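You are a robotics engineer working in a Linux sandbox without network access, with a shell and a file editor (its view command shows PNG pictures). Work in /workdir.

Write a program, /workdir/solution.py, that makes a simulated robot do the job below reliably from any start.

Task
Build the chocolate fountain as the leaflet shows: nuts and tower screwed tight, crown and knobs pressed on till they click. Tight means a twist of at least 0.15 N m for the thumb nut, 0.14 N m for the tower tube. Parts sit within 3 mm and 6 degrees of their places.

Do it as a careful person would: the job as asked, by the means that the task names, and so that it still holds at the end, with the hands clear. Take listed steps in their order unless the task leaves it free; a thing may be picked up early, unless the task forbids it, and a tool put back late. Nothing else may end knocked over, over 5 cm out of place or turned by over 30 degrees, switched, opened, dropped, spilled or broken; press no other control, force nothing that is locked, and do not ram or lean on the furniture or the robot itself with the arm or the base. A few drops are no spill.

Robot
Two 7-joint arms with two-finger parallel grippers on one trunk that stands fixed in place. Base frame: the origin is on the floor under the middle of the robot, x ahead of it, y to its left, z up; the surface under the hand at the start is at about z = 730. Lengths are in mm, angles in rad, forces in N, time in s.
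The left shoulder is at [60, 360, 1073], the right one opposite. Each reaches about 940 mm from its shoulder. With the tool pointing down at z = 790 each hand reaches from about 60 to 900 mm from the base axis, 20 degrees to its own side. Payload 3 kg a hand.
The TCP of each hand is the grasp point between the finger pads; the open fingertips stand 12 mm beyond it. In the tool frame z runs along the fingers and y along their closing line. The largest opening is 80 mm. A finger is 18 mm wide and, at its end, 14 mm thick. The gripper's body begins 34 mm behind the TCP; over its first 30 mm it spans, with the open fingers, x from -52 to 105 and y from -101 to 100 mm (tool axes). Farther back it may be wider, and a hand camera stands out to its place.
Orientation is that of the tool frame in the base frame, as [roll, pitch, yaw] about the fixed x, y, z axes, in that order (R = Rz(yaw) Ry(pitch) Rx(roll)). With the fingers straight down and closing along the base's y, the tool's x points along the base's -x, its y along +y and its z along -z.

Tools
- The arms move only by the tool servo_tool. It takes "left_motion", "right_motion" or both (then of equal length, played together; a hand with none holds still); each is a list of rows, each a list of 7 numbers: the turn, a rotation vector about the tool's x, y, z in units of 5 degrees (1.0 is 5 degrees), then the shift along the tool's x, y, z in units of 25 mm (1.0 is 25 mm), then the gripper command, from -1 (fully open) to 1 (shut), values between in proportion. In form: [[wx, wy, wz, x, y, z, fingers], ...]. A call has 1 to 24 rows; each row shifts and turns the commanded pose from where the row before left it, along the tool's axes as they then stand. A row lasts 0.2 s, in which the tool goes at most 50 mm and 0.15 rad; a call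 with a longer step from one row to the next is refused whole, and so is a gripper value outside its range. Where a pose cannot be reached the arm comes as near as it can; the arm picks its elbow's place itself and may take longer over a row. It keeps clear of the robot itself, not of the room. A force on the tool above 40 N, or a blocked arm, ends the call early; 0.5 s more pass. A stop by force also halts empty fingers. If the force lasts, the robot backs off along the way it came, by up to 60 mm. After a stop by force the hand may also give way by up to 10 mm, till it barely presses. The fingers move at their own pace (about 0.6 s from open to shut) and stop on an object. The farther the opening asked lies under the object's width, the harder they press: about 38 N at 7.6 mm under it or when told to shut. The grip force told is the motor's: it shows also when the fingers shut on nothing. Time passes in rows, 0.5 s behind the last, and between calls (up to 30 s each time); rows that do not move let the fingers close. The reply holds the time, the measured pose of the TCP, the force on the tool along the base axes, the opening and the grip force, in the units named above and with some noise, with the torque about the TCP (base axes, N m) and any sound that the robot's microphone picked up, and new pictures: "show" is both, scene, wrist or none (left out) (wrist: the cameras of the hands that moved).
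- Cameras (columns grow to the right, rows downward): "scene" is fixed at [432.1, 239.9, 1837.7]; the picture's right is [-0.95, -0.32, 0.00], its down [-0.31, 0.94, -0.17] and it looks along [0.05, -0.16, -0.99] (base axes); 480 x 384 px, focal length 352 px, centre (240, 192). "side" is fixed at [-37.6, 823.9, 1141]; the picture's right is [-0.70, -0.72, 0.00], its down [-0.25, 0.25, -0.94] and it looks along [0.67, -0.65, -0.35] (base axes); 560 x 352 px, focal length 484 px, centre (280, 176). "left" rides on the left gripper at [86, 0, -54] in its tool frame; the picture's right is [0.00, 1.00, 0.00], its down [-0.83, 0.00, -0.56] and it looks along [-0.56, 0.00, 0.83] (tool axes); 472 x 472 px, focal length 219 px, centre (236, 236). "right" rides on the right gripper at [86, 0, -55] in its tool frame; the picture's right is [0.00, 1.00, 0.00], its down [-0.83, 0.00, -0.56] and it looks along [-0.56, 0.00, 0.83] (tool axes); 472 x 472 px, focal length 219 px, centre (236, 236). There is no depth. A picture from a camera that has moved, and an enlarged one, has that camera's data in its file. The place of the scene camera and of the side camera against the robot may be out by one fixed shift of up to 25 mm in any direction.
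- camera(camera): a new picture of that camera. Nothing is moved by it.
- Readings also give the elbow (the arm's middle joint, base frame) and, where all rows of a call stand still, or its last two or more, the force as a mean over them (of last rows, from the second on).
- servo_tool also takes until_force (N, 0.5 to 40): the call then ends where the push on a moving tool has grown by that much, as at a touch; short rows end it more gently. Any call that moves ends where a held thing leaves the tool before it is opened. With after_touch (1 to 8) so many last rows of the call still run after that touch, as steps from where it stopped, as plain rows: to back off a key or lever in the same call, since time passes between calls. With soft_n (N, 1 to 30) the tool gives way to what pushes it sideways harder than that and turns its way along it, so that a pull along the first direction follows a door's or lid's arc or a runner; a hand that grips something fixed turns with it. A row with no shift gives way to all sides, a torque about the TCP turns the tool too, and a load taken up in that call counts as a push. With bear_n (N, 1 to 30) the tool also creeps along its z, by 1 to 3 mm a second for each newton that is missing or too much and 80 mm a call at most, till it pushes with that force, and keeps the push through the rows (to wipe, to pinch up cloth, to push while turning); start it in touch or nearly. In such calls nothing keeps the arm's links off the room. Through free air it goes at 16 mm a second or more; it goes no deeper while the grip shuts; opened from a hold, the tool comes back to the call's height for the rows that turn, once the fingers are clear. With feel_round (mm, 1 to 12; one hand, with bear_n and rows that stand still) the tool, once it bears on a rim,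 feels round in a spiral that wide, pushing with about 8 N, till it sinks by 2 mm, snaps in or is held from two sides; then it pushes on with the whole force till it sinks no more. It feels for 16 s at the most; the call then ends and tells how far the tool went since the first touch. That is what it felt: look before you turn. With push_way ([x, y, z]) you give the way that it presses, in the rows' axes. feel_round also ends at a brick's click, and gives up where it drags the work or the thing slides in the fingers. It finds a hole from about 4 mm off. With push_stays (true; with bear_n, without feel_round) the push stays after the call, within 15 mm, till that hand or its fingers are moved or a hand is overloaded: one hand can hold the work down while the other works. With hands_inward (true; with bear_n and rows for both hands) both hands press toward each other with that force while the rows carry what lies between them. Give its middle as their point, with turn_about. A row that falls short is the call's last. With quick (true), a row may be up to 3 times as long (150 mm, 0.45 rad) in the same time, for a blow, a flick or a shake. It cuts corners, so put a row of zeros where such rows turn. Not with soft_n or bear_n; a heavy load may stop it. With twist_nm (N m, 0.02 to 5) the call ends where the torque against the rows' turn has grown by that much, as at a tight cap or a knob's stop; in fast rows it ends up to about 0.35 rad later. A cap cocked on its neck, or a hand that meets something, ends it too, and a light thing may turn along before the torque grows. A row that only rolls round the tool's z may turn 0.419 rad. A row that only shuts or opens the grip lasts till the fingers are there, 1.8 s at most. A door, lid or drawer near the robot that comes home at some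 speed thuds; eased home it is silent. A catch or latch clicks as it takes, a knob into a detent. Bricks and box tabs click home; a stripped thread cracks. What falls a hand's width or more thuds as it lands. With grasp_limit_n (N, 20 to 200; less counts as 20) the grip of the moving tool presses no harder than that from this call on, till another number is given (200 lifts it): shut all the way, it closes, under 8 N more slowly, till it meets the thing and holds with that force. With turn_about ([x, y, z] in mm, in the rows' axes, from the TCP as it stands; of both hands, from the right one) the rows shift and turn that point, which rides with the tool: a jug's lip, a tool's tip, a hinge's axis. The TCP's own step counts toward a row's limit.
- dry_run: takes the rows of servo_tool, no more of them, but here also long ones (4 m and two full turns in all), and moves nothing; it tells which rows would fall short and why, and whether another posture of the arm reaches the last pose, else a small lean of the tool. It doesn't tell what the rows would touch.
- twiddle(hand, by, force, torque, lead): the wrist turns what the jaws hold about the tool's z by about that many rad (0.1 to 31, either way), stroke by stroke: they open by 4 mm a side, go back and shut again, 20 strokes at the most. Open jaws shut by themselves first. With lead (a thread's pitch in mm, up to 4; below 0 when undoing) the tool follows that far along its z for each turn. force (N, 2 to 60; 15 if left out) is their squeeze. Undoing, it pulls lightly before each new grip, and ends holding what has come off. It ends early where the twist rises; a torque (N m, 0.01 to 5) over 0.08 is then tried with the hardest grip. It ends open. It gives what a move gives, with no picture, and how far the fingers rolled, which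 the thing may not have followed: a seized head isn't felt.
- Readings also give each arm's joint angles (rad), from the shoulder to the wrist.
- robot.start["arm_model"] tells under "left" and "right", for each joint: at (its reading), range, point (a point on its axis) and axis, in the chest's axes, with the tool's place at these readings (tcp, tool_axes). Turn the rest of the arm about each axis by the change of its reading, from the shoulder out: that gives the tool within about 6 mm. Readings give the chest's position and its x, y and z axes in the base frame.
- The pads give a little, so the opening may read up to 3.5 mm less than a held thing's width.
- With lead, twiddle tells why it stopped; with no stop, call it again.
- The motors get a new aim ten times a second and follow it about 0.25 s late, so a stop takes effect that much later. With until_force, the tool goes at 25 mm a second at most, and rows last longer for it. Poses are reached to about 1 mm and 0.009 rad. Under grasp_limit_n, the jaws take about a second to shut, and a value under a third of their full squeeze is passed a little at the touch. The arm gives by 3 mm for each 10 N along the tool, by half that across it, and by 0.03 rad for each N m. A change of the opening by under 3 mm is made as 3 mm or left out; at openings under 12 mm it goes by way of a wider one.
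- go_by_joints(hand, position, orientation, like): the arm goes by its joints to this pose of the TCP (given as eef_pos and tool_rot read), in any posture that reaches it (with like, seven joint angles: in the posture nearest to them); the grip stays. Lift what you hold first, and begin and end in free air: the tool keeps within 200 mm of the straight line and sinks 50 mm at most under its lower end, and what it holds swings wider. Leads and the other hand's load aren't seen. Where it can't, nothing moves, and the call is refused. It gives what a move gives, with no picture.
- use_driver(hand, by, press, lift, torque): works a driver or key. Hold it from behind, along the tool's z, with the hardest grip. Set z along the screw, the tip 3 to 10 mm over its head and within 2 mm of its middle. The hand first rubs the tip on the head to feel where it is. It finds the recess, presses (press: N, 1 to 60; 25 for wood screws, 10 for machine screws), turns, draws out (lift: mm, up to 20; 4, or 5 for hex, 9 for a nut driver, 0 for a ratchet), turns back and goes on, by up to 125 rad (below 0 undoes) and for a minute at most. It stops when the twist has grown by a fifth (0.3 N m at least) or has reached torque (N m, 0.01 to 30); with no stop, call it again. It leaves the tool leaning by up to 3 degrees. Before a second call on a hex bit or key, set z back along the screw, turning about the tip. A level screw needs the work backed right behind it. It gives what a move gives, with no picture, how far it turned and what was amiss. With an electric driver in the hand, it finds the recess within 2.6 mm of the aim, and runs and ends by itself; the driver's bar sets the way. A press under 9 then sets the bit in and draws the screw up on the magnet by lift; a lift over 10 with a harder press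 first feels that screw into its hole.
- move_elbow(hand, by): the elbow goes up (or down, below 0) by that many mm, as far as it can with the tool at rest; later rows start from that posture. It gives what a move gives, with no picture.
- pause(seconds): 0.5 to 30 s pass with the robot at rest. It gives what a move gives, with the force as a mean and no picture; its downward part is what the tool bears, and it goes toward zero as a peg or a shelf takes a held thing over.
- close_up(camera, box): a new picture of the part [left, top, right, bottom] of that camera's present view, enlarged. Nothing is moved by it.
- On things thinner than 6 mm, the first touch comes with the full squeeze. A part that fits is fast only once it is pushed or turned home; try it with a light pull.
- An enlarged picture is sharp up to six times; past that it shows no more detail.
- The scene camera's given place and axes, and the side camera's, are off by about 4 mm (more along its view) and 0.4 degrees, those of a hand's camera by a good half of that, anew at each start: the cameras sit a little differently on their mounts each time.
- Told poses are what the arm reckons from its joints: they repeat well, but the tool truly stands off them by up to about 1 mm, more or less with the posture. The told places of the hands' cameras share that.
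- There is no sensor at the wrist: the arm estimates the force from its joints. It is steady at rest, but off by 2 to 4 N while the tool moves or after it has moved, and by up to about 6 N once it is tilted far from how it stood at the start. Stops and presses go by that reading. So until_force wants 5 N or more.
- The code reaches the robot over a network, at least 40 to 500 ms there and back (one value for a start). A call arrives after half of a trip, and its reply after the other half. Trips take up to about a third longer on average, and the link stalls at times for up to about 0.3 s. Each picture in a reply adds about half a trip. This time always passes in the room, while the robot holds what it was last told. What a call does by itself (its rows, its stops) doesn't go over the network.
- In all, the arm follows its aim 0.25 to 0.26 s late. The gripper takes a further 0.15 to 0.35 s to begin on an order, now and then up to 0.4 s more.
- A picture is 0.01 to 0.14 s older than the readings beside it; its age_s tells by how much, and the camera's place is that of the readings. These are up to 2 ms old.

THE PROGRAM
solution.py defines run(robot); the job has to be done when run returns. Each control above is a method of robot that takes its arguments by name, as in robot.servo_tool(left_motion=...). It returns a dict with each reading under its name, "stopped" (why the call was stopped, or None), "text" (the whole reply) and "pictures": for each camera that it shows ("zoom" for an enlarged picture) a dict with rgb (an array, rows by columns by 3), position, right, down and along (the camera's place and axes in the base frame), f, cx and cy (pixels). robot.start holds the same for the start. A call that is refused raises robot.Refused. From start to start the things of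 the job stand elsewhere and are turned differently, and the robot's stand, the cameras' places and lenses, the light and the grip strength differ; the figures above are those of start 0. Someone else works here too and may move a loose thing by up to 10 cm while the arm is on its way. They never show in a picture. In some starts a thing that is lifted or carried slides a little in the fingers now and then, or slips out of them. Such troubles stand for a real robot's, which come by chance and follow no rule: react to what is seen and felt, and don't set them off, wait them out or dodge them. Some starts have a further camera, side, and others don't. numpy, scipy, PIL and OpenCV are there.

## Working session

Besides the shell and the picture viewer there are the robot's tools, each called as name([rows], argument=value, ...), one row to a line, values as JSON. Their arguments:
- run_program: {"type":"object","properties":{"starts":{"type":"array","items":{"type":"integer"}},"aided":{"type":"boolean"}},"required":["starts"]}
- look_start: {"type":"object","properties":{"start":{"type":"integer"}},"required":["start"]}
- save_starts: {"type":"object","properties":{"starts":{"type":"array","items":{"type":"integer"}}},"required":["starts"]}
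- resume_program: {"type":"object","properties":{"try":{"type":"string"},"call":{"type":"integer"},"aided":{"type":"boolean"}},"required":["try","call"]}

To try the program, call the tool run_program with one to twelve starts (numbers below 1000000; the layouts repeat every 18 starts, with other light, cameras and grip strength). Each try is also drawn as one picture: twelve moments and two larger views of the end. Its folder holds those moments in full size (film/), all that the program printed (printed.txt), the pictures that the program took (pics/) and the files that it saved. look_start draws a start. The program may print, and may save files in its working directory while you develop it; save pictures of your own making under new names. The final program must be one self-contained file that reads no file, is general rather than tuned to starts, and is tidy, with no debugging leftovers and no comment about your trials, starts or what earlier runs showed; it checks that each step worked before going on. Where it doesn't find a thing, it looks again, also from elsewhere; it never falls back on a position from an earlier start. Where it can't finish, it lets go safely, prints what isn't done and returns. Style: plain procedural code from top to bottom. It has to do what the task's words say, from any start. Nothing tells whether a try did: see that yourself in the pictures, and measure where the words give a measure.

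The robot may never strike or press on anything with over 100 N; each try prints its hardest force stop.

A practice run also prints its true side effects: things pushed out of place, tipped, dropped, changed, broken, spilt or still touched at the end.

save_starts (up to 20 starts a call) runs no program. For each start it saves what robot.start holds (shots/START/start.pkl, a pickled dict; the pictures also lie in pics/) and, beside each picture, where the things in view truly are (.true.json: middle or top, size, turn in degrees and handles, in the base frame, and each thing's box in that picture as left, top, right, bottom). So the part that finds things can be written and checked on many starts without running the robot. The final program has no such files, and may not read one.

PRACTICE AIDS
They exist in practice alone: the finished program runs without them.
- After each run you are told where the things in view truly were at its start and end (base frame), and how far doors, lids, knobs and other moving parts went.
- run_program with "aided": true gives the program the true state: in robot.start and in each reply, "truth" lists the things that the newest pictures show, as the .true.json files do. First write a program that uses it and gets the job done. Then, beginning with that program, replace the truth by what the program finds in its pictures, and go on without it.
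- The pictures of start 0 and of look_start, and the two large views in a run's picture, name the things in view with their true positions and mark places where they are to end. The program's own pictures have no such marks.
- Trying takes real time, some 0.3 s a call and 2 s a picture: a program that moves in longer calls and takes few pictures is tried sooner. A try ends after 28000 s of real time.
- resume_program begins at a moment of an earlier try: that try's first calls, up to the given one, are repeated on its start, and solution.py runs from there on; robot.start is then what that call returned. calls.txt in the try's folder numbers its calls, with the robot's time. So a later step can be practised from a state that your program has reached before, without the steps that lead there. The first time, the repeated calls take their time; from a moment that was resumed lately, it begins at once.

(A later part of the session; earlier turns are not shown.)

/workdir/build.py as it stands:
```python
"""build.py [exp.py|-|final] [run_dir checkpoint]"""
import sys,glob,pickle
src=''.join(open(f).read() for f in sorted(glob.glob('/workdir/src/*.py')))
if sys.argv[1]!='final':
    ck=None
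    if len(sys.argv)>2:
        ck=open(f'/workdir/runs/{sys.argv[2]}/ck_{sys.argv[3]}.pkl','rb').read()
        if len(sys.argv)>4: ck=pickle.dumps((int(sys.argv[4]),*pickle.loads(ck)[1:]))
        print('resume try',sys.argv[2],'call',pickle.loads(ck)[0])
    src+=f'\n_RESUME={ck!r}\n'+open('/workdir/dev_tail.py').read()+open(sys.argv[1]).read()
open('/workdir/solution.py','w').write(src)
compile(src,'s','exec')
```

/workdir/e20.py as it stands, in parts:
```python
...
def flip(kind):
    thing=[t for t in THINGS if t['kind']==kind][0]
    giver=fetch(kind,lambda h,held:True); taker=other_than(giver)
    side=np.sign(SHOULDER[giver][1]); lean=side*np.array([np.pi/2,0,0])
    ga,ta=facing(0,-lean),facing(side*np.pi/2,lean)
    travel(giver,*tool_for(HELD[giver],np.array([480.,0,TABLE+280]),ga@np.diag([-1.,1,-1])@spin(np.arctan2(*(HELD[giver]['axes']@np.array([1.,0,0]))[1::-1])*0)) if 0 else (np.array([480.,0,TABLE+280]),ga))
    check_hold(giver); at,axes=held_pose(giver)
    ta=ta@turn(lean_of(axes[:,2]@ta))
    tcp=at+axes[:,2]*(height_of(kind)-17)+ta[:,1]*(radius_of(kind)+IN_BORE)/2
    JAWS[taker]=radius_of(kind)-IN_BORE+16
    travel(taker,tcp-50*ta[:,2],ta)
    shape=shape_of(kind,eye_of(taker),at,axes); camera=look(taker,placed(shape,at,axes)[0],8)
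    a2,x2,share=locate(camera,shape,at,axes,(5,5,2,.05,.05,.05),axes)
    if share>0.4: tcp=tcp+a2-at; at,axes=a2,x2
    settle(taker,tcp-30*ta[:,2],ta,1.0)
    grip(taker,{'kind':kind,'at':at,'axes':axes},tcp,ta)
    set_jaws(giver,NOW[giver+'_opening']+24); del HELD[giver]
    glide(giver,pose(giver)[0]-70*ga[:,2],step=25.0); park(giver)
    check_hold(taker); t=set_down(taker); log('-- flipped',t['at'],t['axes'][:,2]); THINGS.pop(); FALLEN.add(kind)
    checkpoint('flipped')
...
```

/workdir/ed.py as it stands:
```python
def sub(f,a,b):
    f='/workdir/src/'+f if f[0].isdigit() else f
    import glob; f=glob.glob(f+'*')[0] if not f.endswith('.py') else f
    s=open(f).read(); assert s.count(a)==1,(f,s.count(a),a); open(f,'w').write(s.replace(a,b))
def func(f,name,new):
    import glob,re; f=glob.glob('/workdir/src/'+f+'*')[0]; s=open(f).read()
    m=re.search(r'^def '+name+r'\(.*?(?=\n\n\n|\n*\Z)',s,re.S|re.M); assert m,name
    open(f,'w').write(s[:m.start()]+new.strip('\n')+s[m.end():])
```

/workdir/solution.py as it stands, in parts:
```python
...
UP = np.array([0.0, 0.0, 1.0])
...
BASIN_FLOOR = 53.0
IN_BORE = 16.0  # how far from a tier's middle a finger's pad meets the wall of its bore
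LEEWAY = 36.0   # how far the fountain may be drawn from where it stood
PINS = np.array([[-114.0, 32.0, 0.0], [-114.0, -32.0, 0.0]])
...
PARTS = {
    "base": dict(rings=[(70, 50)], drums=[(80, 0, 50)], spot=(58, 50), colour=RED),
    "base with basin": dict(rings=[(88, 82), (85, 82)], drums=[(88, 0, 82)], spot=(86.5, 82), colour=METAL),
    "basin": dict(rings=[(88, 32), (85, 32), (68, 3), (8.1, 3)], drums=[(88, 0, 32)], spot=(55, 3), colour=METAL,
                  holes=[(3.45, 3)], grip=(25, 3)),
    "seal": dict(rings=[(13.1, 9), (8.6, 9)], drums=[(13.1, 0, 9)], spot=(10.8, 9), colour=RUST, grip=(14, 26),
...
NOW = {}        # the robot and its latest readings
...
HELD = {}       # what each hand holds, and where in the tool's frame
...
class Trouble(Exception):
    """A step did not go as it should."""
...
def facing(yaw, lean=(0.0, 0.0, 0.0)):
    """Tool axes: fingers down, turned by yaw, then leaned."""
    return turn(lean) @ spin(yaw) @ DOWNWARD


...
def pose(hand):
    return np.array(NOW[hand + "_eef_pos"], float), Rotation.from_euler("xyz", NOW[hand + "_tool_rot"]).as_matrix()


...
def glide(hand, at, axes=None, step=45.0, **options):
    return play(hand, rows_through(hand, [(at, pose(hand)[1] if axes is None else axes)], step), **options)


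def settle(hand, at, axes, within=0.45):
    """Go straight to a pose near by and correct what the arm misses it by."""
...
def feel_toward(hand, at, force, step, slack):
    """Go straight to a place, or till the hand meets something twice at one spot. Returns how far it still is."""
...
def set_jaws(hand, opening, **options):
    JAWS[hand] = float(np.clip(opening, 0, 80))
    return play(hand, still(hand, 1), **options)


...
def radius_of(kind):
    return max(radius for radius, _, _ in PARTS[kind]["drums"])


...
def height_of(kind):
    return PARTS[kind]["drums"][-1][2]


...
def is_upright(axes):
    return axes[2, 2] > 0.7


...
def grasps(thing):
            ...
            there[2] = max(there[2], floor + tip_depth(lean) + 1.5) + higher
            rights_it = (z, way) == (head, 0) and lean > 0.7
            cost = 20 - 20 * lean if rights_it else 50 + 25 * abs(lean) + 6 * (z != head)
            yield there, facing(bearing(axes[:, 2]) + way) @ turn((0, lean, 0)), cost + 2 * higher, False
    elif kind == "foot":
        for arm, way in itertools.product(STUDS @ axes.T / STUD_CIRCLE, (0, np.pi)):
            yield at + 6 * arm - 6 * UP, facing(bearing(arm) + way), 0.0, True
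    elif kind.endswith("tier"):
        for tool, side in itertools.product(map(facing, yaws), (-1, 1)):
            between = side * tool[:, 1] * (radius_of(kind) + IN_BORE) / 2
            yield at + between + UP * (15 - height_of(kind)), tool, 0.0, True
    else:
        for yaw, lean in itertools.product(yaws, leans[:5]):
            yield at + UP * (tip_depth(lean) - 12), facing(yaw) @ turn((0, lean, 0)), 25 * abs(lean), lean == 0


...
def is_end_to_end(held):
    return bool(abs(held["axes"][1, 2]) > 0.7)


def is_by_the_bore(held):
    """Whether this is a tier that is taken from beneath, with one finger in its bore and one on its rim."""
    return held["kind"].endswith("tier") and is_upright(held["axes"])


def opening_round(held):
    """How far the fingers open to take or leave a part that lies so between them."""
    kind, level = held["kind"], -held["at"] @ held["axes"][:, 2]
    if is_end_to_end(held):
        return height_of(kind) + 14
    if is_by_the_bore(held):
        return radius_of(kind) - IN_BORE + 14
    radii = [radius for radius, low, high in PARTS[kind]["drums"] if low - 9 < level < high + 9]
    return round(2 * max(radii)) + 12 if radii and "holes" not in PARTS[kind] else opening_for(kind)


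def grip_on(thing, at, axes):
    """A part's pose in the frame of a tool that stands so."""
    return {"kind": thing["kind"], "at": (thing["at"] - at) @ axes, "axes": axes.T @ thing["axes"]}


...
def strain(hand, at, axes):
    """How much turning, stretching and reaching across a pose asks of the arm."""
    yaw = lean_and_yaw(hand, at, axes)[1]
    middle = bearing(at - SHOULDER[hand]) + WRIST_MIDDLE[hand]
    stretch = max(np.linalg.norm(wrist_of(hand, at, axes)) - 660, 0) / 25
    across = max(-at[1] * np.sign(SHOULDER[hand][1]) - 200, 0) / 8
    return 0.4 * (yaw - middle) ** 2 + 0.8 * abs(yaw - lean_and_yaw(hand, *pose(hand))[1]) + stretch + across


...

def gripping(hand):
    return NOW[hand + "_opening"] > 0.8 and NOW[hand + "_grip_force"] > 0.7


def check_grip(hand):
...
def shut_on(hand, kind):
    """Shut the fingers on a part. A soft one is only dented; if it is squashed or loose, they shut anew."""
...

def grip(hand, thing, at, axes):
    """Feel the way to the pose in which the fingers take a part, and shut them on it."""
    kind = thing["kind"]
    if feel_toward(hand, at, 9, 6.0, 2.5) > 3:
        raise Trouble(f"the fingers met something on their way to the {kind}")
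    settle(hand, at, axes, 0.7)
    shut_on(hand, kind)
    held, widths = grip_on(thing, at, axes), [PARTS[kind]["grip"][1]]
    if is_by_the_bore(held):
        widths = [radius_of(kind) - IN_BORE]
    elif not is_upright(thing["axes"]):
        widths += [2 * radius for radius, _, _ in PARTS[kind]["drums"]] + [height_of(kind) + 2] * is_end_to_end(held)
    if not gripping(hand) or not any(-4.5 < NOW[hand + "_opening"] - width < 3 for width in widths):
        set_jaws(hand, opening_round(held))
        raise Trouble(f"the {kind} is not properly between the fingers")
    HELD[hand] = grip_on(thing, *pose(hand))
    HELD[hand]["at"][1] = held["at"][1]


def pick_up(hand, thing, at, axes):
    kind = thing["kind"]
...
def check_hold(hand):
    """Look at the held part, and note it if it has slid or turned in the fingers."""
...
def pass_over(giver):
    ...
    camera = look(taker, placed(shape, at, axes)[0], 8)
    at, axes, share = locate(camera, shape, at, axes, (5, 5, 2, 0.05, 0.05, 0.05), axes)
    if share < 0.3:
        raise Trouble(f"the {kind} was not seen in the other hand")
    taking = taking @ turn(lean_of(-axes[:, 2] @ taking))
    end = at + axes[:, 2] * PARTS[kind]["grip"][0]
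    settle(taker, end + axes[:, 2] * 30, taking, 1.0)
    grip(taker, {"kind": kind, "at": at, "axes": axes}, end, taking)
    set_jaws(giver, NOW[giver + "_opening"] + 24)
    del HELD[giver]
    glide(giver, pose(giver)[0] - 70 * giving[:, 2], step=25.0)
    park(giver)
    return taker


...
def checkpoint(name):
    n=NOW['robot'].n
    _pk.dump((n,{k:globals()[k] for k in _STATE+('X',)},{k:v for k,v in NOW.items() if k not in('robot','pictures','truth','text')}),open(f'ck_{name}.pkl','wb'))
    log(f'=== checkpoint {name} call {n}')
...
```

```bash
cd /workdir; for s in 0 1 2; do echo == $s; grep -v '^#[0-9]* dry' runs/059_start$s/log.txt | sed -n '/^#41 /,$p' | cut -c1-260 | head -48; done
```

```text
== 0
#41 servo left=1 t106 [717.8 489.  759.4] F[-0.3  0.9  0. ] M[-0.09  0.14 -0.19] o41.2 g37.9 j[ 0.3  0.9 -0.5] 
#42 servo left=3 t107 [717.1 489.6 798.7] F[-0.6 -0.3 -0.3] M[ 0.09 -0.07 -0.1 ] o41.2 g37.6 j[ 0.3  0.9 -0.6] 
#43 servo left=16 t111 [ 479.3   -0.8 1008.4] F[-1.3  2.8  4.7] M[ 0.8  -0.04  0.14] o41.2 g37.5 j[ 0.4  0.2 -0. ] 
    loc [ 480.09  -29.63 1007.83] moved [ 1.04  0.54 -0.5 ] tilt [-89.51  -0.09] dyaw 0.0 share 0.7
    loc [ 479.63  -29.22 1007.97] moved [ 0.58  0.95 -0.37] tilt [-89.94   0.12] dyaw -0.1 share 0.74
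#45 servo right=19 t117 [ 443.   -69.6 1007.7] F[ 0.9  1.4 -1.1] M[0.05 0.06 0.05] o60.1 g0.0 j[0.2 0.1 0. ] 
    loc [ 477.91  -29.7  1007.86] moved [-2.18 -0.08  0.03] tilt [-89.64  -0.47] dyaw 0.2 share 0.93
#47 servo right=4 t119 [ 439.6  -50.  1007.5] F[-1.3  0.8 -1.1] M[-0.01  0.07 -0.15] o60.1 g0.1 j[0.3 0.1 0. ] 
#48 servo right=6 until_force=9 t121 [ 439.7  -19.2 1008. ] F[-1.4 -0.4  0. ] M[-0.04  0.07 -0.34] o60.1 g0.2 j[0.3 0.1 0.1] 
#49 servo right=1 t123 [ 444.3  -21.2 1008.2] F[12.5  1.  -1.2] M[ 0.14  0.15 -0.61] o24.8 g36.9 j[0.3 0.1 0.1] 
#50 servo right=1 t126 [ 448.7  -22.1 1008.3] F[-1.3 -0.3 -1.3] M[ 0.04  0.08 -0.18] o58.4 g0.1 j[0.3 0.1 0.1] 
Traceback (most recent call last):
  File "solution.py", line 1987, in run
    flip(kind); clear_hands()
    ~~~~^^^^^^
  File "solution.py", line 1972, in flip
    grip(taker,{'kind':kind,'at':at,'axes':axes},tcp,ta)
    ~~~~^^^^^^^^^^^^^^^^^^^^^^^^^^^^^^^^^^^^^^^^^^^^^^^^
  File "solution.py", line 1350, in grip
    raise Trouble(f"the {kind} is not properly between the fingers")
<run_path>.Trouble: the large tier is not properly between the fingers

END 126.1
== 1
#41 servo right=19 t94 [ 479.8    0.1 1010.9] F[ 2.8 -0.3  4.4] M[-0.5   0.09  0.01] o42.0 g41.8 j[-0.6  0.3  1. ] 
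    loc [ 471.45   27.94 1010.55] moved [ 0.62 -0.28 -0.25] tilt [85.87 26.02] dyaw -0.3 share 0.57
    loc [ 470.54   27.26 1010.45] moved [-0.29 -0.96 -0.35] tilt [85.38 26.87] dyaw 0.3 share 0.71
#43 servo left=17 t98 [ 488.7   76.4 1010.2] F[ 1.4  1.9 -1.5] M[-0.19  0.09 -0.11] o49.0 g0.0 j[ 1.9 -1.6 -1.8] 
    loc [ 470.06   27.65 1010.44] moved [-0.49  0.39 -0.  ] tilt [85.69 26.29] dyaw -0.4 share 0.67
#45 servo left=4 t100 [ 494.3   58.4 1010. ] F[0.6 3.1 0.2] M[-0.09  0.31  0.  ] o49.0 g0.1 j[ 2.  -1.6 -1.8] 
#46 servo left=6 until_force=9 t102 [ 503.5   30.1 1009.7] F[1.4 1.8 0.5] M[-0.11  0.35  0.04] o49.0 g0.0 j[ 2.1 -1.6 -1.8] 
#47 servo left=1 t103 [ 503.8   31.2 1010.3] F[1.8 4.6 1.8] M[-0.23  0.43 -0.22] o31.2 g42.0 j[ 2.1 -1.6 -1.8] 
#48 servo right=1 t104 [ 482.1   -3.3 1010.2] F[ 5.1 -5.4  5.3] M[-0.81  0.21  0.03] o66.2 g0.2 j[-0.6  0.3  1. ] 
#49 servo right=3 t106 [ 480.   -69.6 1011.2] F[1.5 1.7 4.3] M[-0.4   0.13 -0.16] o66.0 g0.0 j[-0.7  0.2  1. ] 
#50 servo right=14 t109 [ 381.3 -519.7 1060.1] F[ 0.5 -0.3  0.6] M[ 0.05  0.23 -0.03] o66.0 g0.0 j[-1.2 -0.8  0.7] 
    loc [ 470.17   26.82 1008.75] moved [-0.06 -0.06 -0.62] tilt [85.49 26.8 ] dyaw 0.0 share 0.0
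    loc [ 470.27   27.91 1005.31] moved [ 0.04  1.03 -4.06] tilt [80.99 23.14] dyaw -1.3 share 0.11
    loc [ 469.68   26.91 1000.69] moved [-0.68  0.46 -6.44] tilt [68.32 19.43] dyaw 0.1 share 0.12
    loc [ 472.61   21.86 1003.78] moved [ 2.28 -4.7  -7.86] tilt [91.01 32.25] dyaw 0.7 share 0.1
    loc [ 469.4    27.88 1000.6 ] moved [-1.33  2.58 -4.57] tilt [50.78 11.31] dyaw -1.3 share 0.12
    loc [ 469.47   28.88 1016.71] moved [-1.2   3.37  3.07] tilt [124.61  43.77] dyaw 0.6 share 0.11
#53 servo left=4 t112 [ 503.4   30.7 1120.9] F[-0.7  2.5 -2.4] M[-0.11  0.12  0.08] o2.3 g41.9 j[ 2.1 -1.4 -1.5] 
#54 go_by position=[460.0, np.float64(440.0), 1120.0] orientation=[3.141592653589793, 0.0, 3.141592653589793] like=[-0.2, -0.5, 0.0, 2.4, 0.0, 1.2, -0.2] t117 [ 459.6  439.9 1119.4] F[ 1.5 -0.5 -3.1] M[0.03 0.11 0.08] o2.3 g41.8 j[-0.2 -0.5 -0. ] 
#55 servo left=15 t120 [493.   48.5 762.1] F[1.1 1.2 7.9] M[-0.26  0.17  0.26] o9.2 g42.2 j[0.3 0.6 0.2] 
#56 servo left=9 until_force=7.0 t122 [493.8  49.  758. ] F[-0.6 -0.1 -1.1] M[-0.11 -0.02  0.16] o0.0 g32.8 j[0.3 0.6 0.2] stopped in row 5 (left hand): the force on the tool changed by as much as was asked; the commanded pose now lies on the row's line, as fa
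#57 servo left=7 until_force=7.0 t124 [492.5  49.  746.3] F[ 0.3 -0.7 -1.1] M[0.03 0.06 0.2 ] o0.0 g32.8 j[0.4 0.6 0.2] heard: thud
#58 servo left=1 t125 [492.4  49.  746.3] F[ 0.3 -0.5 -1.1] M[0.01 0.06 0.2 ] o11.0 g0.1 j[0.4 0.6 0.2] 
#59 servo left=3 t126 [491.7  49.2 791. ] F[ 0.2  0.6 -3. ] M[-0.06  0.18 -0.01] o11.0 g0.0 j[0.3 0.5 0.3] 
-- flipped [460.  40. 755.] [-0.  0. -1.]
=== checkpoint flipped call 59
#60 servo left=16 t130 [ 379.4  519.2 1060.9] F[-0.7  0.  -2.8] M[0.02 0.   0.13] o11.0 g0.2 j[-0.4 -0.6 -0.1] 
#61 servo show=wrist left=10 right=10 t133 [ 426.9  359.3 1200.1] F[-1.4 -0.4 -3.6] M[ 0.17 -0.14 -0.03] o11.0 g0.0 j[-0.2 -0.8  0.1] 
#62 servo show=wrist left=3 right=3 t134 [ 517.1  360.6 1199.3] F[-1.1  0.8 -1.7] M[-0.1  -0.12 -0.01] o11.0 g0.1 j[-0.2 -0.5  0.2] 
#63 servo show=wrist left=4 right=4 t135 [ 427.   449.8 1198.1] F[ 0.4 -0.7 -1.3] M[ 0.02 -0.05  0.13] o11.0 g0.0 j[-0.3 -0.7  0. ] 
#64 servo show=none left=4 right=4 t137 [ 457.9  360.2 1164.7] F[ 0.   1.5 -1.4] M[-0.13  0.22  0.03] o11.0 g0.0 j[-0.2 -0.4  0.2] 
#73 servo left=7 t170 [ 379.8  518.8 1058.9] F[-0.1  1.6 -2. ] M[-0.08  0.    0.03] o11.0 g0.0 j[-0.4 -0.6 -0.1] 
#74 servo right=12 t173 [ 379.6 -520.9 1060. ] F[-0.1  1.  -1.1] M[-0.13 -0.03  0.06] o66.0 g0.1 j[-1.3 -0.8  0.7] 
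SURVEY [('auger', [831.0, -291.0, 742.0], 0.65), ('basin', [549.0, 200.0, 730.0], 0.91), ('seal', [514.0, -77.0, 730.0], 0.86), ('red knob', [840.0, -112.0, 730.0], 0.84), ('white knob', [498.0, -429.0, 730.0], 0.81), ('thumb nut', [548.0, -376.0, 730.0], 0.8)
#75 servo show=wrist left=10 right=10 t176 [ 428.4  200.3 1179.4] F[-0.6  0.8  0. ] M[-0.18  0.13 -0.17] o11.0 g0.1 j[-0.1 -0.7  0.4] 
#76 servo show=wrist left=3 right=3 t178 [ 516.3  199.5 1179.4] F[ 0.7  2.5 -0.9] M[-0.21  0.04 -0.03] o11.0 g0.1 j[-0.2 -0.4  0.5] 
#77 servo show=wrist left=4 right=4 t180 [ 428.7  290.5 1179.2] F[-0.1  0.8 -1.9] M[-0.04 -0.14  0.11] o11.0 g0.0 j[-0.2 -0.8  0.3] 
#78 servo show=none left=3 right=3 t182 [ 455.9  199.7 1143.7] F[-0.8  0.3 -2.1] M[-0.11 -0.01  0.06] o11.0 g0.2 j[-0.2 -0.4  0.5] 
#87 servo left=11 t216 [ 380.   519.8 1059.4] F[-1.6  2.8 -1.1] M[-0.17 -0.17  0.12] o11.0 g0.0 j[-0.4 -0.6 -0. ] 
#88 servo right=8 t219 [ 378.8 -520.1 1059.7] F[-0.9  0.5  0.6] M[-0.03 -0.15  0.  ] o66.0 g0.1 j[-1.3 -0.8  0.7] 
SURVEY [('auger', [830.0, -291.0, 742.0], 0.68), ('basin', [549.0, 199.0, 730.0], 0.9), ('white knob', [497.0, -429.0, 730.0], 0.84), ('thumb nut', [548.0, -376.0, 730.0], 0.83), ('seal', [513.0, -77.0, 730.0], 0.79), ('thumb nut', [732.0, -204.0, 730.0], 0.79
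Traceback (most recent call last):
  File "solution.py", line 1992, in run
    hand=fetch(kind,lambda h,held:True); checkpoint('taken')
  File "solution.py", line 1468, in fetch
    raise Trouble(f"the {kind} was not found")
<run_path>.Trouble: the medium tier was not found

== 2
#41 servo right=3 t93 [ 509.7 -147.8  795.4] F[-0.2  0.1 -1.9] M[ 0.03  0.11 -0.11] o42.0 g26.3 j[-0.   0.4  0.4] 
#42 servo right=20 t98 [ 479.5   -0.7 1010.5] F[-1.8 -0.2 -1.5] M[-0.55 -0.41 -0.72] o42.0 g26.0 j[-1.   1.4  1.6] 
    loc [ 480.48   24.02 1010.  ] moved [ 0.93 -0.38 -0.49] tilt [90.1 -0.4] dyaw -0.3 share 0.61
    loc [ 479.56   23.37 1009.8 ] moved [ 0.01 -1.03 -0.69] tilt [90.    0.23] dyaw 0.1 share 0.73
#44 servo left=19 t103 [ 505.1   67.2 1012.1] F[2.7 2.5 1.1] M[-0.21 -0.02 -0.18] o37.7 g0.0 j[ 1.9 -1.6 -1.7] 
    loc [ 480.75   24.46 1009.99] moved [1.19 1.08 0.19] tilt [89.5  -0.08] dyaw -0.2 share 0.54
#46 servo left=4 t105 [ 507.6   48.5 1009.7] F[1.2 2.6 0.4] M[-0.16  0.05 -0.11] o37.7 g0.0 j[ 2.  -1.6 -1.7] 
#47 servo left=5 until_force=9 t107 [ 508.2   18.7 1010.1] F[3.1 0.1 0.4] M[-0.22 -0.04 -0.22] o37.7 g0.1 j[ 2.1 -1.6 -1.7] 
#48 servo left=1 t108 [ 507.5   18.6 1010.1] F[-1.1  2.7 -0.3] M[-0.26 -0.05 -0.09] o20.9 g26.2 j[ 2.1 -1.6 -1.7] 
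#49 servo right=1 t110 [ 479.7   -1.1 1010.2] F[-2.2 -1.1  0.5] M[-0.73 -0.4  -0.59] o66.0 g0.1 j[-1.   1.4  1.6] 
#50 servo right=3 t112 [ 479.2  -70.1 1009.8] F[-2.7  0.6 -1. ] M[-0.61 -0.3  -0.66] o65.5 g0.1 j[-1.2  1.2  1.5] 
#51 servo right=14 t115 [ 379. -520. 1058.] F[ 0.5  0.8 -1. ] M[ 0.01  0.13 -0.1 ] o65.5 g0.1 j[-2.6  1.   2.2] 
    loc [ 480.13   23.28 1009.18] moved [-0.56 -0.49 -0.51] tilt [91.34  1.26] dyaw 0.7 share 0.0
    loc [ 482.29   19.64 1001.52] moved [ 1.6  -4.14 -8.17] tilt [88.57  0.77] dyaw 0.5 share 0.05
    loc [481.96  17.62 996.92] moved [  1.27  -5.77 -10.79] tilt [66.78 -2.74] dyaw 1.4 share 0.08
    loc [ 480.77   28.14 1014.93] moved [0.08 4.68 3.24] tilt [115.42  -1.38] dyaw -0.5 share 0.22
    loc [482.26  16.37 996.34] moved [ 1.56 -5.97 -9.64] tilt [49.99 -4.76] dyaw 1.8 share 0.08
    loc [ 480.9    26.37 1016.1 ] moved [0.2  3.89 2.64] tilt [132.    -4.93] dyaw -1.0 share 0.07
#277 servo left=4 t156 [ 507.9   18.7 1120.1] F[ 4.2  2.1 -0.7] M[-0.31 -0.02 -0.48] o4.9 g26.1 j[ 2.1 -1.5 -1.4] 
#278 go_by position=[460.0, np.float64(440.0), 1120.0] orientation=[3.141592653589793, 0.0, 3.141592653589793] like=[-0.2, -0.5, 0.0, 2.4, 0.0, 1.2, -0.2] t160 [ 459.9  440.3 1120.1] F[-1.2 -0.1  0.2] M[ 0.12 -0.2   0.27] o4.9 g26.3 j[-0.2 -0.5 -0. ] 
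#279 servo left=18 t164 [522.2 -75.7 770.4] F[ 0.9  6.2 24.1] M[-0.26 -0.21  0.28] o11.6 g25.6 j[0.5 0.7 0.3] 
Traceback (most recent call last):
  File "solution.py", line 1987, in run
    flip(kind); clear_hands()
    ~~~~^^^^^^
  File "solution.py", line 1975, in flip
    check_hold(taker); t=set_down(taker); log('-- flipped',t['at'],t['axes'][:,2]); THINGS.pop(); FALLEN.add(kind)
                         ~~~~~~~~^^^^^^^
  File "solution.py", line 1445, in set_down
    travel(hand, at + (short + 10) * UP, axes)
    ~~~~~~^^^^^^^^^^^^^^^^^^^^^^^^^^^^^^^^^^^^
  File "solution.py", line 781, in travel
    check_free(hand)
    ~~~~~~~~~~^^^^^^
  File "solution.py", line 213, in check_free
    raise Trouble(f"the {hand} hand has met something")
<run_path>.Trouble: the left hand has met something

END 164.4
```

```bash
cd /workdir; python3 - <<'E'
from ed import *
sub('00','''IN_BORE = 16.0  # how far from a tier's middle a finger's pad meets the wall of its bore
''','''SPREAD = 16.0   # the opening to ask of fingers that hold a tier from within its bore
''')
sub('50','''        for tool, side in itertools.product(map(facing, yaws), (-1, 1)):
            between = side * tool[:, 1] * (radius_of(kind) + IN_BORE) / 2
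            yield at + between + UP * (15 - height_of(kind)), tool, 0.0, True
''','''        for yaw in yaws:
            yield at + UP * (19 - height_of(kind)), facing(yaw), 0.0, True
''')
sub('50','with one finger in its bore and one on its rim.','by spreading the fingers in its bore.')
sub('50','''        return radius_of(kind) - IN_BORE + 14
''','''        return 0
''')
sub('50','''def gripping(hand):
''','''def gripping(hand):
    if hand in HELD and is_by_the_bore(HELD[hand]):
        return NOW[hand + "_opening"] < SPREAD - 4
''')
func('50','grip','''
def grip(hand, thing, at, axes):
    """Feel the way to the pose in which the fingers take a part, and shut or spread them on it."""
    kind, held = thing["kind"], grip_on(thing, at, axes)
    if feel_toward(hand, at, 9, 6.0, 2.5) > 3:
        raise Trouble(f"the fingers met something on their way to the {kind}")
    settle(hand, at, axes, 0.7)
    if is_by_the_bore(held):
        firm = set_jaws(hand, SPREAD)[hand + "_opening"] < SPREAD - 4
    else:
        shut_on(hand, kind)
        widths = [PARTS[kind]["grip"][1]] + [height_of(kind) + 2] * is_end_to_end(held)
        widths += [2 * radius for radius, _, _ in PARTS[kind]["drums"] if not is_upright(thing["axes"])]
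        firm = gripping(hand) and any(-4.5 < NOW[hand + "_opening"] - width < 3 for width in widths)
    if not firm:
        set_jaws(hand, opening_round(held))
        raise Trouble(f"the {kind} is not properly between the fingers")
    HELD[hand] = grip_on(thing, *pose(hand))
    HELD[hand]["at"][1] = held["at"][1]
''')
func('50','let_go','''
def let_go(hand, rise, wider=11):
    set_jaws(hand, 0 if is_by_the_bore(HELD[hand]) else NOW[hand + "_opening"] + wider)
    del HELD[hand]
    if rise:
        glide(hand, pose(hand)[0] + UP * rise, step=20.0)
''')
sub('50','''    set_jaws(giver, NOW[giver + "_opening"] + 24)
    del HELD[giver]
''','''    let_go(giver, 0, 24)
''')
sub('/workdir/e20.py',"tcp=at+axes[:,2]*(height_of(kind)-17)+ta[:,1]*(radius_of(kind)+IN_BORE)/2","tcp=at+axes[:,2]*(height_of(kind)-19)")
sub('/workdir/e20.py',"JAWS[taker]=radius_of(kind)-IN_BORE+16","JAWS[taker]=0")
sub('/workdir/e20.py',"    check_hold(taker); t=","    checkpoint('passed'); check_hold(taker); t=")
E
grep -n "let_go(\|HELD.pop\|del HELD" src/*.py; python3 build.py final; awk 'length>120' solution.py; cp solution.py final_060.py; python3 build.py e20.py
```

```text
src/50_handle.py:271:def let_go(hand, rise, wider=11):
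src/50_handle.py:273:    del HELD[hand]
src/50_handle.py:325:                let_go(hand, 45.0)
src/50_handle.py:399:        let_go(hand, 40.0)
src/50_handle.py:446:    let_go(giver, 0, 24)
src/60_build.py:188:    let_go(hand, 0 if thread else 35)
src/60_build.py:274:                    FALLEN.add(HELD.pop(hand)["kind"])
src/60_build.py:281:            let_go(hand, 100.0)
```

run_program(starts=[0,1,2])

```text
start 0: the program crashed; ended at 246 s after 98 calls; force stops 0; side effects: none; picture: runs/060_start0/film.png
truly, at the start (base frame, mm): fountain base middle [639.0, 150.0, 767.0], turned -93.0 degrees; fountain basin middle [546.0, 359.0, 746.0], turned -90.0 degrees; shaft seal middle [808.0, 211.0, 734.0], turned -132.0 degrees; tower foot middle [747.0, 308.0, 741.0], turned -159.0 degrees; auger middle [700.0, -89.0, 814.0], turned -97.0 degrees; large tier middle [717.0, 490.0, 743.0], turned -103.0 degrees; spacer sleeve middle [448.0, 507.0, 737.0], turned 115.0 degrees; medium tier middle [731.0, -229.0, 742.0], turned 170.0 degrees; spacer sleeve middle [581.0, 494.0, 737.0], turned 118.0 degrees; small tier middle [483.0, -222.0, 741.0], turned 45.0 degrees; thumb nut middle [491.0, 191.0, 745.0], turned 139.0 degrees; thumb nut middle [482.0, 239.0, 745.0], turned 177.0 degrees; thumb nut middle [485.0, -94.0, 745.0], turned 112.0 degrees; tower tube middle [563.0, -50.0, 750.0], turned 117.0 degrees; crown middle [447.0, -18.0, 745.0], turned -8.0 degrees; heat knob middle [490.0, 59.0, 739.0], turned 150.0 degrees
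truly, at the end (base frame, mm): fountain base middle [639.0, 150.0, 767.0], turned -93.0 degrees; fountain basin middle [546.0, 359.0, 746.0], turned -90.0 degrees; shaft seal middle [808.0, 211.0, 734.0], turned -132.0 degrees; tower foot middle [747.0, 308.0, 741.0], turned -159.0 degrees; auger middle [700.0, -89.0, 814.0], turned -97.0 degrees; large tier middle [419.0, 120.0, 743.0], turned -164.0 degrees; spacer sleeve middle [448.0, 507.0, 737.0], turned 115.0 degrees; medium tier middle [731.0, -229.0, 742.0], turned 170.0 degrees; spacer sleeve middle [581.0, 494.0, 737.0], turned 118.0 degrees; small tier middle [483.0, -222.0, 741.0], turned 45.0 degrees; thumb nut middle [491.0, 191.0, 745.0], turned 139.0 degrees; thumb nut middle [482.0, 239.0, 745.0], turned 177.0 degrees; thumb nut middle [485.0, -94.0, 745.0], turned 112.0 degrees; tower tube middle [563.0, -50.0, 750.0], turned 117.0 degrees; crown middle [447.0, -18.0, 745.0], turned -8.0 degrees; heat knob middle [490.0, 59.0, 739.0], turned 150.0 degrees
Traceback (most recent call last):
  File "solution.py", line 1997, in run
    raise RuntimeError('dev stop')
RuntimeError: dev stop

start 1: the program crashed; ended at 224 s after 100 calls; force stops 0; side effects: none; picture: runs/060_start1/film.png
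truly, at the start (base frame, mm): fountain base middle [689.0, -69.0, 767.0], turned -82.0 degrees; fountain basin middle [549.0, 199.0, 746.0], turned -87.0 degrees; shaft seal middle [515.0, -78.0, 734.0], turned 11.0 degrees; tower foot middle [821.0, 89.0, 741.0], turned 0.0 degrees; auger middle [836.0, -295.0, 814.0], turned -69.0 degrees; large tier middle [842.0, 248.0, 743.0], turned 13.0 degrees; spacer sleeve middle [509.0, 340.0, 737.0], turned -60.0 degrees; medium tier middle [853.0, -415.0, 742.0], turned -153.0 degrees; spacer sleeve middle [670.0, 336.0, 737.0], turned -91.0 degrees; small tier middle [589.0, -257.0, 741.0], turned -112.0 degrees; thumb nut middle [548.0, -378.0, 745.0], turned -27.0 degrees; thumb nut middle [733.0, -206.0, 745.0], turned -22.0 degrees; thumb nut middle [719.0, -481.0, 745.0], turned 96.0 degrees; tower tube middle [654.0, -466.0, 750.0], turned -164.0 degrees; crown middle [725.0, -344.0, 745.0], turned 175.0 degrees; heat knob middle [842.0, -116.0, 739.0], turned -162.0 degrees
truly, at the end (base frame, mm): fountain base middle [689.0, -69.0, 767.0], turned -82.0 degrees; fountain basin middle [549.0, 199.0, 746.0], turned -87.0 degrees; shaft seal middle [515.0, -78.0, 734.0], turned 11.0 degrees; tower foot middle [821.0, 89.0, 741.0], turned 0.0 degrees; auger middle [836.0, -295.0, 814.0], turned -69.0 degrees; large tier middle [842.0, 248.0, 743.0], turned 13.0 degrees; spacer sleeve middle [509.0, 340.0, 737.0], turned -60.0 degrees; medium tier middle [461.0, 20.0, 742.0], turned -98.0 degrees; spacer sleeve middle [670.0, 336.0, 737.0], turned -91.0 degrees; small tier middle [589.0, -257.0, 741.0], turned -112.0 degrees; thumb nut middle [548.0, -378.0, 745.0], turned -27.0 degrees; thumb nut middle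 [733.0, -206.0, 745.0], turned -22.0 degrees; thumb nut middle [719.0, -481.0, 745.0], turned 96.0 degrees; tower tube middle [654.0, -466.0, 750.0], turned -164.0 degrees; crown middle [725.0, -344.0, 745.0], turned 175.0 degrees; heat knob middle [842.0, -116.0, 739.0], turned -162.0 degrees
Traceback (most recent call last):
  File "solution.py", line 1997, in run
    raise RuntimeError('dev stop')
RuntimeError: dev stop

start 2: the program crashed; ended at 281 s after 361 calls; force stops 0; side effects: none; picture: runs/060_start2/film.png
truly, at the start (base frame, mm): fountain base middle [615.0, 40.0, 767.0], turned -100.0 degrees; fountain basin middle [496.0, 259.0, 746.0], turned -90.0 degrees; shaft seal middle [440.0, -63.0, 734.0], turned -67.0 degrees; tower foot middle [688.0, 240.0, 741.0], turned 68.0 degrees; auger middle [640.0, -191.0, 814.0], turned -77.0 degrees; large tier middle [746.0, 422.0, 743.0], turned 102.0 degrees; spacer sleeve middle [461.0, 399.0, 737.0], turned 167.0 degrees; medium tier middle [530.0, -321.0, 742.0], turned -35.0 degrees; spacer sleeve middle [388.0, 442.0, 737.0], turned -84.0 degrees; small tier middle [511.0, -147.0, 741.0], turned -69.0 degrees; thumb nut middle [452.0, 2.0, 745.0], turned 120.0 degrees; thumb nut middle [457.0, 61.0, 745.0], turned -161.0 degrees; thumb nut middle [389.0, -192.0, 745.0], turned 171.0 degrees; tower tube middle [847.0, -170.0, 750.0], turned -1.0 degrees; crown middle [777.0, -257.0, 745.0], turned 114.0 degrees; heat knob middle [407.0, -317.0, 739.0], turned 49.0 degrees
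truly, at the end (base frame, mm): fountain base middle [615.0, 40.0, 767.0], turned -100.0 degrees; fountain basin middle [496.0, 259.0, 746.0], turned -90.0 degrees; shaft seal middle [440.0, -63.0, 734.0], turned -67.0 degrees; tower foot middle [688.0, 240.0, 741.0], turned 68.0 degrees; auger middle [640.0, -191.0, 814.0], turned -77.0 degrees; large tier middle [746.0, 422.0, 743.0], turned 102.0 degrees; spacer sleeve middle [461.0, 399.0, 737.0], turned 167.0 degrees; medium tier middle [530.0, -321.0, 742.0], turned -35.0 degrees; spacer sleeve middle [388.0, 442.0, 737.0], turned -84.0 degrees; small tier middle [498.0, -141.0, 741.0], turned 93.0 degrees; thumb nut middle [452.0, 2.0, 745.0], turned 120.0 degrees; thumb nut middle [457.0, 61.0, 745.0], turned -161.0 degrees; thumb nut middle [389.0, -192.0, 745.0], turned 171.0 degrees; tower tube middle [847.0, -170.0, 750.0], turned -1.0 degrees; crown middle [777.0, -257.0, 745.0], turned 114.0 degrees; heat knob middle [407.0, -317.0, 739.0], turned 49.0 degrees
Traceback (most recent call last):
  File "solution.py", line 1997, in run
    raise RuntimeError('dev stop')
RuntimeError: dev stop
```

```bash
cd /workdir; for s in 0 1 2; do echo == $s; grep -v '^#[0-9]* dry' runs/060_start$s/log.txt | sed -n '/^#46 /,$p' | sed -e 's/ M\[[^]]*\]//' -e 's/ j\[[^]]*\]//' | awk '/SURVEY/{print substr($0,1,900);next}{print substr($0,1,170)}' | head -75; done
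```

```text
== 0
== 1
#46 servo left=5 until_force=9 t103 [ 473.9   22.7 1008.7] F[ 0.4  3.4 -0.2] o0.0 g32.6 
#47 servo left=3 t104 [ 473.    22.  1008.7] F[0.8 3.5 0.1] o0.0 g32.5 
#48 servo left=1 t110 [ 473.4   22.1 1008.9] F[3.6 3.2 0.5] o8.2 g0.0 
#49 servo right=1 t111 [ 480.8    0.5 1009.6] F[1.2 0.2 5.5] o66.0 g0.0 
#50 servo right=3 t112 [ 481.3  -69.8 1009.8] F[1.5 0.8 5. ] o66.0 g0.0 
#51 servo right=14 t115 [ 379.6 -519.4 1062.4] F[0.6 0.  0.3] o66.0 g0.1 
=== checkpoint passed call 51
    loc [ 471.31   27.85 1007.63] moved [-0.17 -0.08 -0.41] tilt [85.88 25.37] dyaw 0.0 share 0.84
    loc [ 471.12   27.88 1007.46] moved [-0.36 -0.06 -0.57] tilt [85.91 25.63] dyaw 0.2 share 0.87
#54 servo left=4 t118 [ 473.1   22.1 1120.2] F[ 2.4  2.3 -2.3] o8.3 g0.1 
#55 go_by position=[460.0, np.float64(440.0), 1120.0] orientation=[3.141592653589793, 0.0, 3.141592653589793] like=[-0.2, -0.5, 0.0, 2.4, 0.0, 1.2, -0.2] t122 [ 459.8  44
#56 servo left=16 t126 [459.8  20.3 757.5] F[-1.2 -0.4 -3.2] o8.2 g0.1 
#57 servo left=6 until_force=7.0 t128 [461.2  20.3 749.7] F[-0.7 -0.3 -2.3] o8.3 g0.0 stopped in row 6 (left hand): the force on the tool changed by as much as was asked;
#58 servo left=1 t129 [460.7  20.6 749.6] F[-0.5  0.  -2.5] o0.0 g6.8 
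#59 servo left=3 t130 [460.5  21.3 793.7] F[-0.5  0.9 -2.1] o0.0 g6.5 
-- flipped [460.  20. 755.] [ 0. -0. -1.]
=== checkpoint flipped call 59
#60 servo left=16 t134 [ 378.6  519.8 1059.4] F[-0.9  0.2 -1.9] o0.0 g5.7 
#61 servo show=wrist left=10 right=10 t137 [ 427.4  359.8 1199.7] F[ 1.6  1.1 -1.6] o0.0 g5.9 
#62 servo show=wrist left=3 right=3 t138 [ 517.5  360.  1200.1] F[-0.6 -0.1  0.2] o0.0 g5.2 
#63 servo show=wrist left=4 right=4 t140 [ 427.2  449.1 1198.5] F[-0.8  0.3 -2.1] o0.0 g6.2 
#64 servo show=none left=4 right=4 t142 [ 457.5  360.3 1162.8] F[ 0.5  0.8 -1.7] o0.0 g6.4 
#73 servo left=7 t175 [ 380.   519.9 1060.5] F[ 0.2  0.2 -1.2] o0.0 g6.0 
#74 servo right=12 t178 [ 379.5 -519.5 1058.4] F[-0.5  0.7 -0.3] o66.0 g0.0 
SURVEY [('auger', [831.0, -292.0, 742.0], 0.66), ('basin', [549.0, 199.0, 730.0], 0.88), ('red knob', [840.0, -113.0, 730.0], 0.85), ('seal', [514.0, -77.0, 730.0], 0.84), ('white knob', [497.0, -429.0, 730.0], 0.81), ('medium tier', [461.0, 22.0, 755.0], 1.04), ('thumb nut', [548.0, -376.0, 730.0], 0.79), ('thumb nut', [732.0, -204.0, 730.0], 0.75), ('foot', [821.0, 78.0, 730.0], 0.69), ('sleeve', [507.0, 342.0, 730.0], 0.68), ('thumb nut', [718.0, -477.0, 730.0], 0.67), ('small tier', [588.0, -255.0, 730.0], 0.66), ('sleeve', [670.0, 337.0, 730.0], 0.64), ('crown', [725.0, -342.0, 730.0], 0.59), ('tube', [699.0, -504.0, 753.0], 0.82), ('large tier', [841.0, 248.0, 730.0], 1.0)] MISSING []
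#76 servo left=17 t182 [522.4 -12.  839. ] F[-0.4 -0.1 -2.2] o80.0 g0.1 
    find medium tier [461.07  21.07 729.98] moved [ 0.31 -0.75 -0.02] share 0.27
    find medium tier [461.85  20.34 755.  ] moved [ 1.09 -1.47  0.  ] share 0.99
    find medium tier [461.84  20.34 755.01] moved [-0.01 -0.    0.  ] share 0.99
    find medium tier [461.08  21.06 729.96] moved [ 0.01 -0.01 -0.02] share 0.27
    find medium tier [461.77  20.32 755.02] moved [-0.07 -0.02  0.01] share 0.99
   pick medium tier left [461.77  20.32 749.02] [461.77  20.32 755.02] [ 0.  0. -1.]
#80 servo left=6 t185 [462.1  20.6 778.9] F[ 0.7 -0.2 -1.4] o0.0 g32.5 
#81 servo left=5 until_force=9 t187 [461.6  19.7 749. ] F[ 0.7  0.5 -0.8] o0.0 g32.1 
#82 servo left=1 t193 [461.5  19.7 748.7] F[ 0.8  0.5 -1. ] o7.2 g0.0 
#83 servo left=3 t194 [462.   21.1 788.2] F[ 0.6  0.2 -2.9] o7.2 g0.1 
=== checkpoint taken call 83
#84 servo left=16 t198 [480.   17.1 900.6] F[ 0.8  2.8 -0.5] o7.6 g0.0 
    loc [479.88  23.41 900.56] moved [-0.13 -0.01 -0.03] tilt [90.18  0.17] dyaw -0.0 share 0.63
    loc [479.4   24.05 899.83] moved [-0.61  0.64 -0.76] tilt [90.52 -0.17] dyaw -0.2 share 0.95
#86 servo right=15 t202 [477.  -31.3 897.3] F[2.2 0.9 5.4] o66.0 g0.1 
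    loc [479.68  23.72 900.73] moved [ 0.28 -0.33  0.9 ] tilt [90.91 -0.27] dyaw -0.1 share 0.74
#88 servo right=3 t204 [479.6 -33.  900.5] F[1.5 3.4 5.4] o66.0 g0.1 
#89 servo right=5 until_force=9 t206 [480.   -3.9 900.1] F[1.3 0.  5.3] o66.0 g0.1 
#90 servo right=3 t207 [479.1  -2.9 900.4] F[1.3 1.  6. ] o66.0 g0.0 
#91 servo right=1 t209 [479.1  -2.9 900.7] F[1.7 0.6 6.4] o41.7 g41.8 
#92 servo left=1 t210 [479.9  17.2 900.4] F[-0.2  3.4 -0.8] o0.0 g8.7 
#93 servo left=3 t211 [479.8  87.  900.8] F[ 0.6  2.  -1.3] o0.0 g8.5 
#94 servo left=19 t216 [ 381.1  520.3 1059.2] F[-0.2  0.7 -2.7] o0.0 g8.9 
    loc [479.75  23.68 900.61] moved [ 0.07 -0.14 -0.25] tilt [90.77 -0.23] dyaw 0.0 share 0.74
    loc [479.6   23.65 900.21] moved [-0.08 -0.17 -0.66] tilt [90.14 -0.01] dyaw 0.2 share 0.78
HELD {'kind': 'medium tier', 'at': array([-0.55, -0.25, 26.48]), 'axes': array([[ 0.5 , -0.87, -0.  ],
       [-0.87, -0.5 ,  0.  ],
       [-0.  ,  0.  , -1.  ]])}
#97 servo right=15 t220 [460.5  19.8 766.7] F[ 0.5 -1.   0.7] o41.7 g41.8 
#98 servo right=7 until_force=7.0 t222 [460.8  19.9 757. ] F[-0.2 -0.1  2.1] o41.7 g41.7 stopped in row 7 (right hand): the force on the tool changed by as much as was as
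#99 servo right=1 t223 [460.8  19.9 756.9] F[-0.7 -0.6  1.7] o52.7 g0.1 
#100 servo right=3 t224 [460.2  19.6 801.5] F[-0.7 -1.2  0. ] o52.7 g0.0 
END 224.3
== 2
#46 servo left=5 until_force=9 t105 [ 481.3   22.5 1009.2] F[ 1.6  1.4 -1.2] o0.0 g19.7 
#47 servo left=1 t110 [ 480.8   22.7 1009.3] F[-1.1  2.2  0.7] o6.1 g0.1 
#48 servo right=1 t112 [ 479.7    0.8 1009.4] F[-1.1  0.5  0.5] o66.0 g0.0 
#49 servo right=3 t113 [ 479.6  -68.4 1009.9] F[-1.9 -0.6 -0.1] o66.0 g0.1 
#50 servo right=14 t116 [ 379.5 -520.9 1060.9] F[ 0.6  0.2 -0.4] o66.0 g0.0 
=== checkpoint passed call 50
    loc [ 481.29   25.86 1009.24] moved [0.42 0.04 0.5 ] tilt [89.97  0.26] dyaw -0.2 share 0.53
    loc [ 481.8    26.64 1008.46] moved [ 0.93  0.82 -0.29] tilt [90.04  0.57] dyaw -0.0 share 0.91
#312 servo left=4 t162 [ 481.5   22.9 1120.3] F[ 2.7  2.1 -2.4] o6.5 g0.0 
#313 go_by position=[460.0, np.float64(440.0), 1120.0] orientation=[3.141592653589793, 0.0, 3.141592653589793] like=[-0.2, -0.5, 0.0, 2.4, 0.0, 1.2, -0.2] t167 [ 459.9  4
#314 servo left=18 t171 [517.2 -80.9 759. ] F[-2.2 -2.  -0.2] o6.5 g0.1 
#315 servo left=7 until_force=7.0 t173 [517.7 -80.7 749.7] F[-2.6  0.1  0.5] o6.5 g0.1 stopped in row 7 (left hand): the force on the tool changed by as much as was asked
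#316 servo left=1 t174 [517.7 -80.7 749.7] F[-2.6  0.1  0.6] o0.0 g13.2 
#317 servo left=3 t176 [517.3 -80.7 794.9] F[-2.6 -0.8  0.4] o0.0 g12.8 
-- flipped [520. -80. 753.] [ 0.  0. -1.]
=== checkpoint flipped call 317
#318 servo left=18 t180 [ 381.8  520.5 1059.5] F[-2.   0.7  0.9] o0.0 g13.3 
#319 servo show=wrist left=10 right=10 t183 [ 424.9  359.3 1199.7] F[ 0.6 -1.5  3.3] o0.0 g12.9 
#320 servo show=wrist left=3 right=3 t184 [ 515.6  360.6 1200.2] F[-1.5 -1.2  1. ] o0.0 g13.4 
#321 servo show=wrist left=4 right=4 t186 [ 425.8  449.7 1198.6] F[-0.5  1.   1.2] o0.0 g13.1 
#322 servo show=none left=4 right=4 t188 [ 456.3  359.  1164.7] F[-2.6 -1.2  0.9] o0.0 g13.6 
#331 servo left=7 t222 [ 378.9  520.6 1058.8] F[-1.  -2.2  1. ] o0.0 g13.8 
#332 servo right=12 t225 [ 380.1 -520.5 1060.4] F[ 0.3  0.1 -0.7] o66.0 g0.1 
SURVEY [('auger', [640.0, -190.0, 742.0], 0.71), ('seal', [439.0, -64.0, 730.0], 0.91), ('white knob', [395.0, -368.0, 730.0], 0.91), ('thumb nut', [451.0, 2.0, 730.0], 0.89), ('thumb nut', [389.0, -191.0, 730.0], 0.88), ('medium tier', [530.0, -320.0, 730.0], 0.88), ('large tier', [746.0, 424.0, 730.0], 0.87), ('thumb nut', [458.0, 62.0, 730.0], 0.87), ('red knob', [407.0, -317.0, 730.0], 0.87), ('basin', [497.0, 260.0, 730.0], 0.87), ('small tier', [517.0, -81.0, 753.0], 1.12), ('foot', [699.0, 238.0, 730.0], 0.8), ('sleeve', [461.0, 400.0, 730.0], 0.79), ('crown', [777.0, -256.0, 730.0], 0.79), ('sleeve', [388.0, 443.0, 730.0], 0.79), ('tube', [848.0, -107.0, 753.0], 0.67)] MISSING []
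#334 servo right=2 t226 [ 380.5 -520.  1119.9] F[ 0.   1.1 -0.3] o79.9 g0.1 
#335 go_by position=[460.0, np.float64(-440.0), 1120.0] orientation=[3.141592653589793, 0.0, 3.141592653589793] like=[-0.2, -0.5, 0.0, 2.4, 0.0, 1.2, -0.2] t232 [ 459.5 -
#336 servo right=15 t236 [582.8 -62.1 826.1] F[1.2 0.1 0.5] o79.9 g0.1 
    find small tier [515.45 -81.14 729.99] moved [-1.51 -0.56 -0.01] share 0.32
    find small tier [516.59 -81.   752.99] moved [-0.36 -0.42 -0.01] share 1.0
    find small tier [516.59 -81.   752.98] moved [ 0.    0.   -0.01] share 0.99
    find small tier [515.45 -81.14 729.98] moved [-0.   -0.   -0.01] share 0.32
    find small tier [516.48 -81.01 752.97] moved [-0.11 -0.01 -0.01] share 1.0
   pick small tier right [516.48 -81.01 748.97] [516.48 -81.01 752.97] [-0. -0. -1.]
#340 servo right=5 t239 [515.9 -81.2 776.1] F[0.7 0.1 0.4] o0.0 g20.1 
#341 servo right=5 until_force=9 t241 [517.4 -81.1 748.9] F[0.6 0.7 1.1] o0.0 g20.6 
#342 servo right=3 t242 [515.8 -81.7 748.9] F[0.8 0.9 0.8] o0.0 g20.5 
#343 servo right=3 t243 [516.3 -80.8 748.9] F[0.8 0.9 0.9] o0.0 g20.6 
#344 servo right=1 t249 [516.3 -80.8 748.9] F[0.7 0.8 0.9] o6.5 g0.0 
#345 servo right=3 t250 [516.6 -81.4 789.6] F[ 1.1  0.4 -0.6] o6.5 g0.1 
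=== checkpoint taken call 345
#346 servo right=18 t255 [480.4 -19.4 900.3] F[-1.2  0.3 -0.9] o6.6 g0.1 
    loc [480.28 -23.5  900.61] moved [-0.11 -0.03  0.19] tilt [-89.89  -0.26] dyaw -0.1 share 0.6
    loc [479.83 -24.3  899.78] moved [-0.56 -0.83 -0.64] tilt [-89.93  -0.75] dyaw 0.2 share 0.91
#348 servo left=15 t259 [478.9  28.2 901.6] F[1.3 2.3 1. ] o67.2 g0.1 
    loc [482.02 -22.98 899.25] moved [ 2.18  1.32 -0.53] tilt [-89.76  -0.51] dyaw -0.1 share 0.73
#350 servo left=3 t261 [481.6  31.3 899.5] F[ 2.2  1.5 -0.7] o67.2 g0.0 
#351 servo left=5 until_force=9 t263 [482.    1.8 899.6] F[2.6 0.5 0.8] o67.2 g0.0 
#352 servo left=1 t265 [482.1   1.8 900.1] F[2.9 1.1 0.9] o42.2 g25.8 
#353 servo right=1 t266 [480.2 -19.4 900.2] F[-1.1 -0.3  0.5] o0.0 g10.4 
#354 servo right=3 t267 [479.2 -89.  900.1] F[-2.4  0.2  0.1] o0.0 g10.4 
#355 servo right=19 t272 [ 381.2 -520.8 1057.6] F[ 0.3  0.6 -0.7] o0.0 g9.9 
    loc [481.76 -22.63 898.92] moved [-0.25  0.15 -0.83] tilt [-89.65  -0.29] dyaw -0.1 share 0.52
    loc [481.11 -22.19 898.78] moved [-0.9   0.58 -0.97] tilt [-89.98   0.13] dyaw -0.4 share 0.74
HELD {'kind': 'small tier', 'at': array([ 0.95,  0.96, 24.19]), 'axes': array([[ 0.26,  0.97,  0.  ],
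       [ 0.97, -0.26, -0.  ],
       [-0.  ,  0.  , -1.  ]])}
#358 servo left=15 t276 [ 500.  -141.8  764.5] F[-1.1  0.4 -0.8] o42.2 g25.7 
#359 servo left=7 until_force=7.0 t278 [ 500.2 -142.   755.3] F[0.8 0.4 1.2] o42.2 g26.2 stopped in row 7 (left hand): the force on the tool changed by as much as was ask
#360 servo left=1 t280 [ 500.2 -142.   755.3] F[0.7 0.3 1.1] o53.2 g0.0 
#361 servo left=3 t281 [ 499.8 -141.3  800.7] F[-1.6  1.1  0.7] o53.2 g0.0 
END 281.0
```

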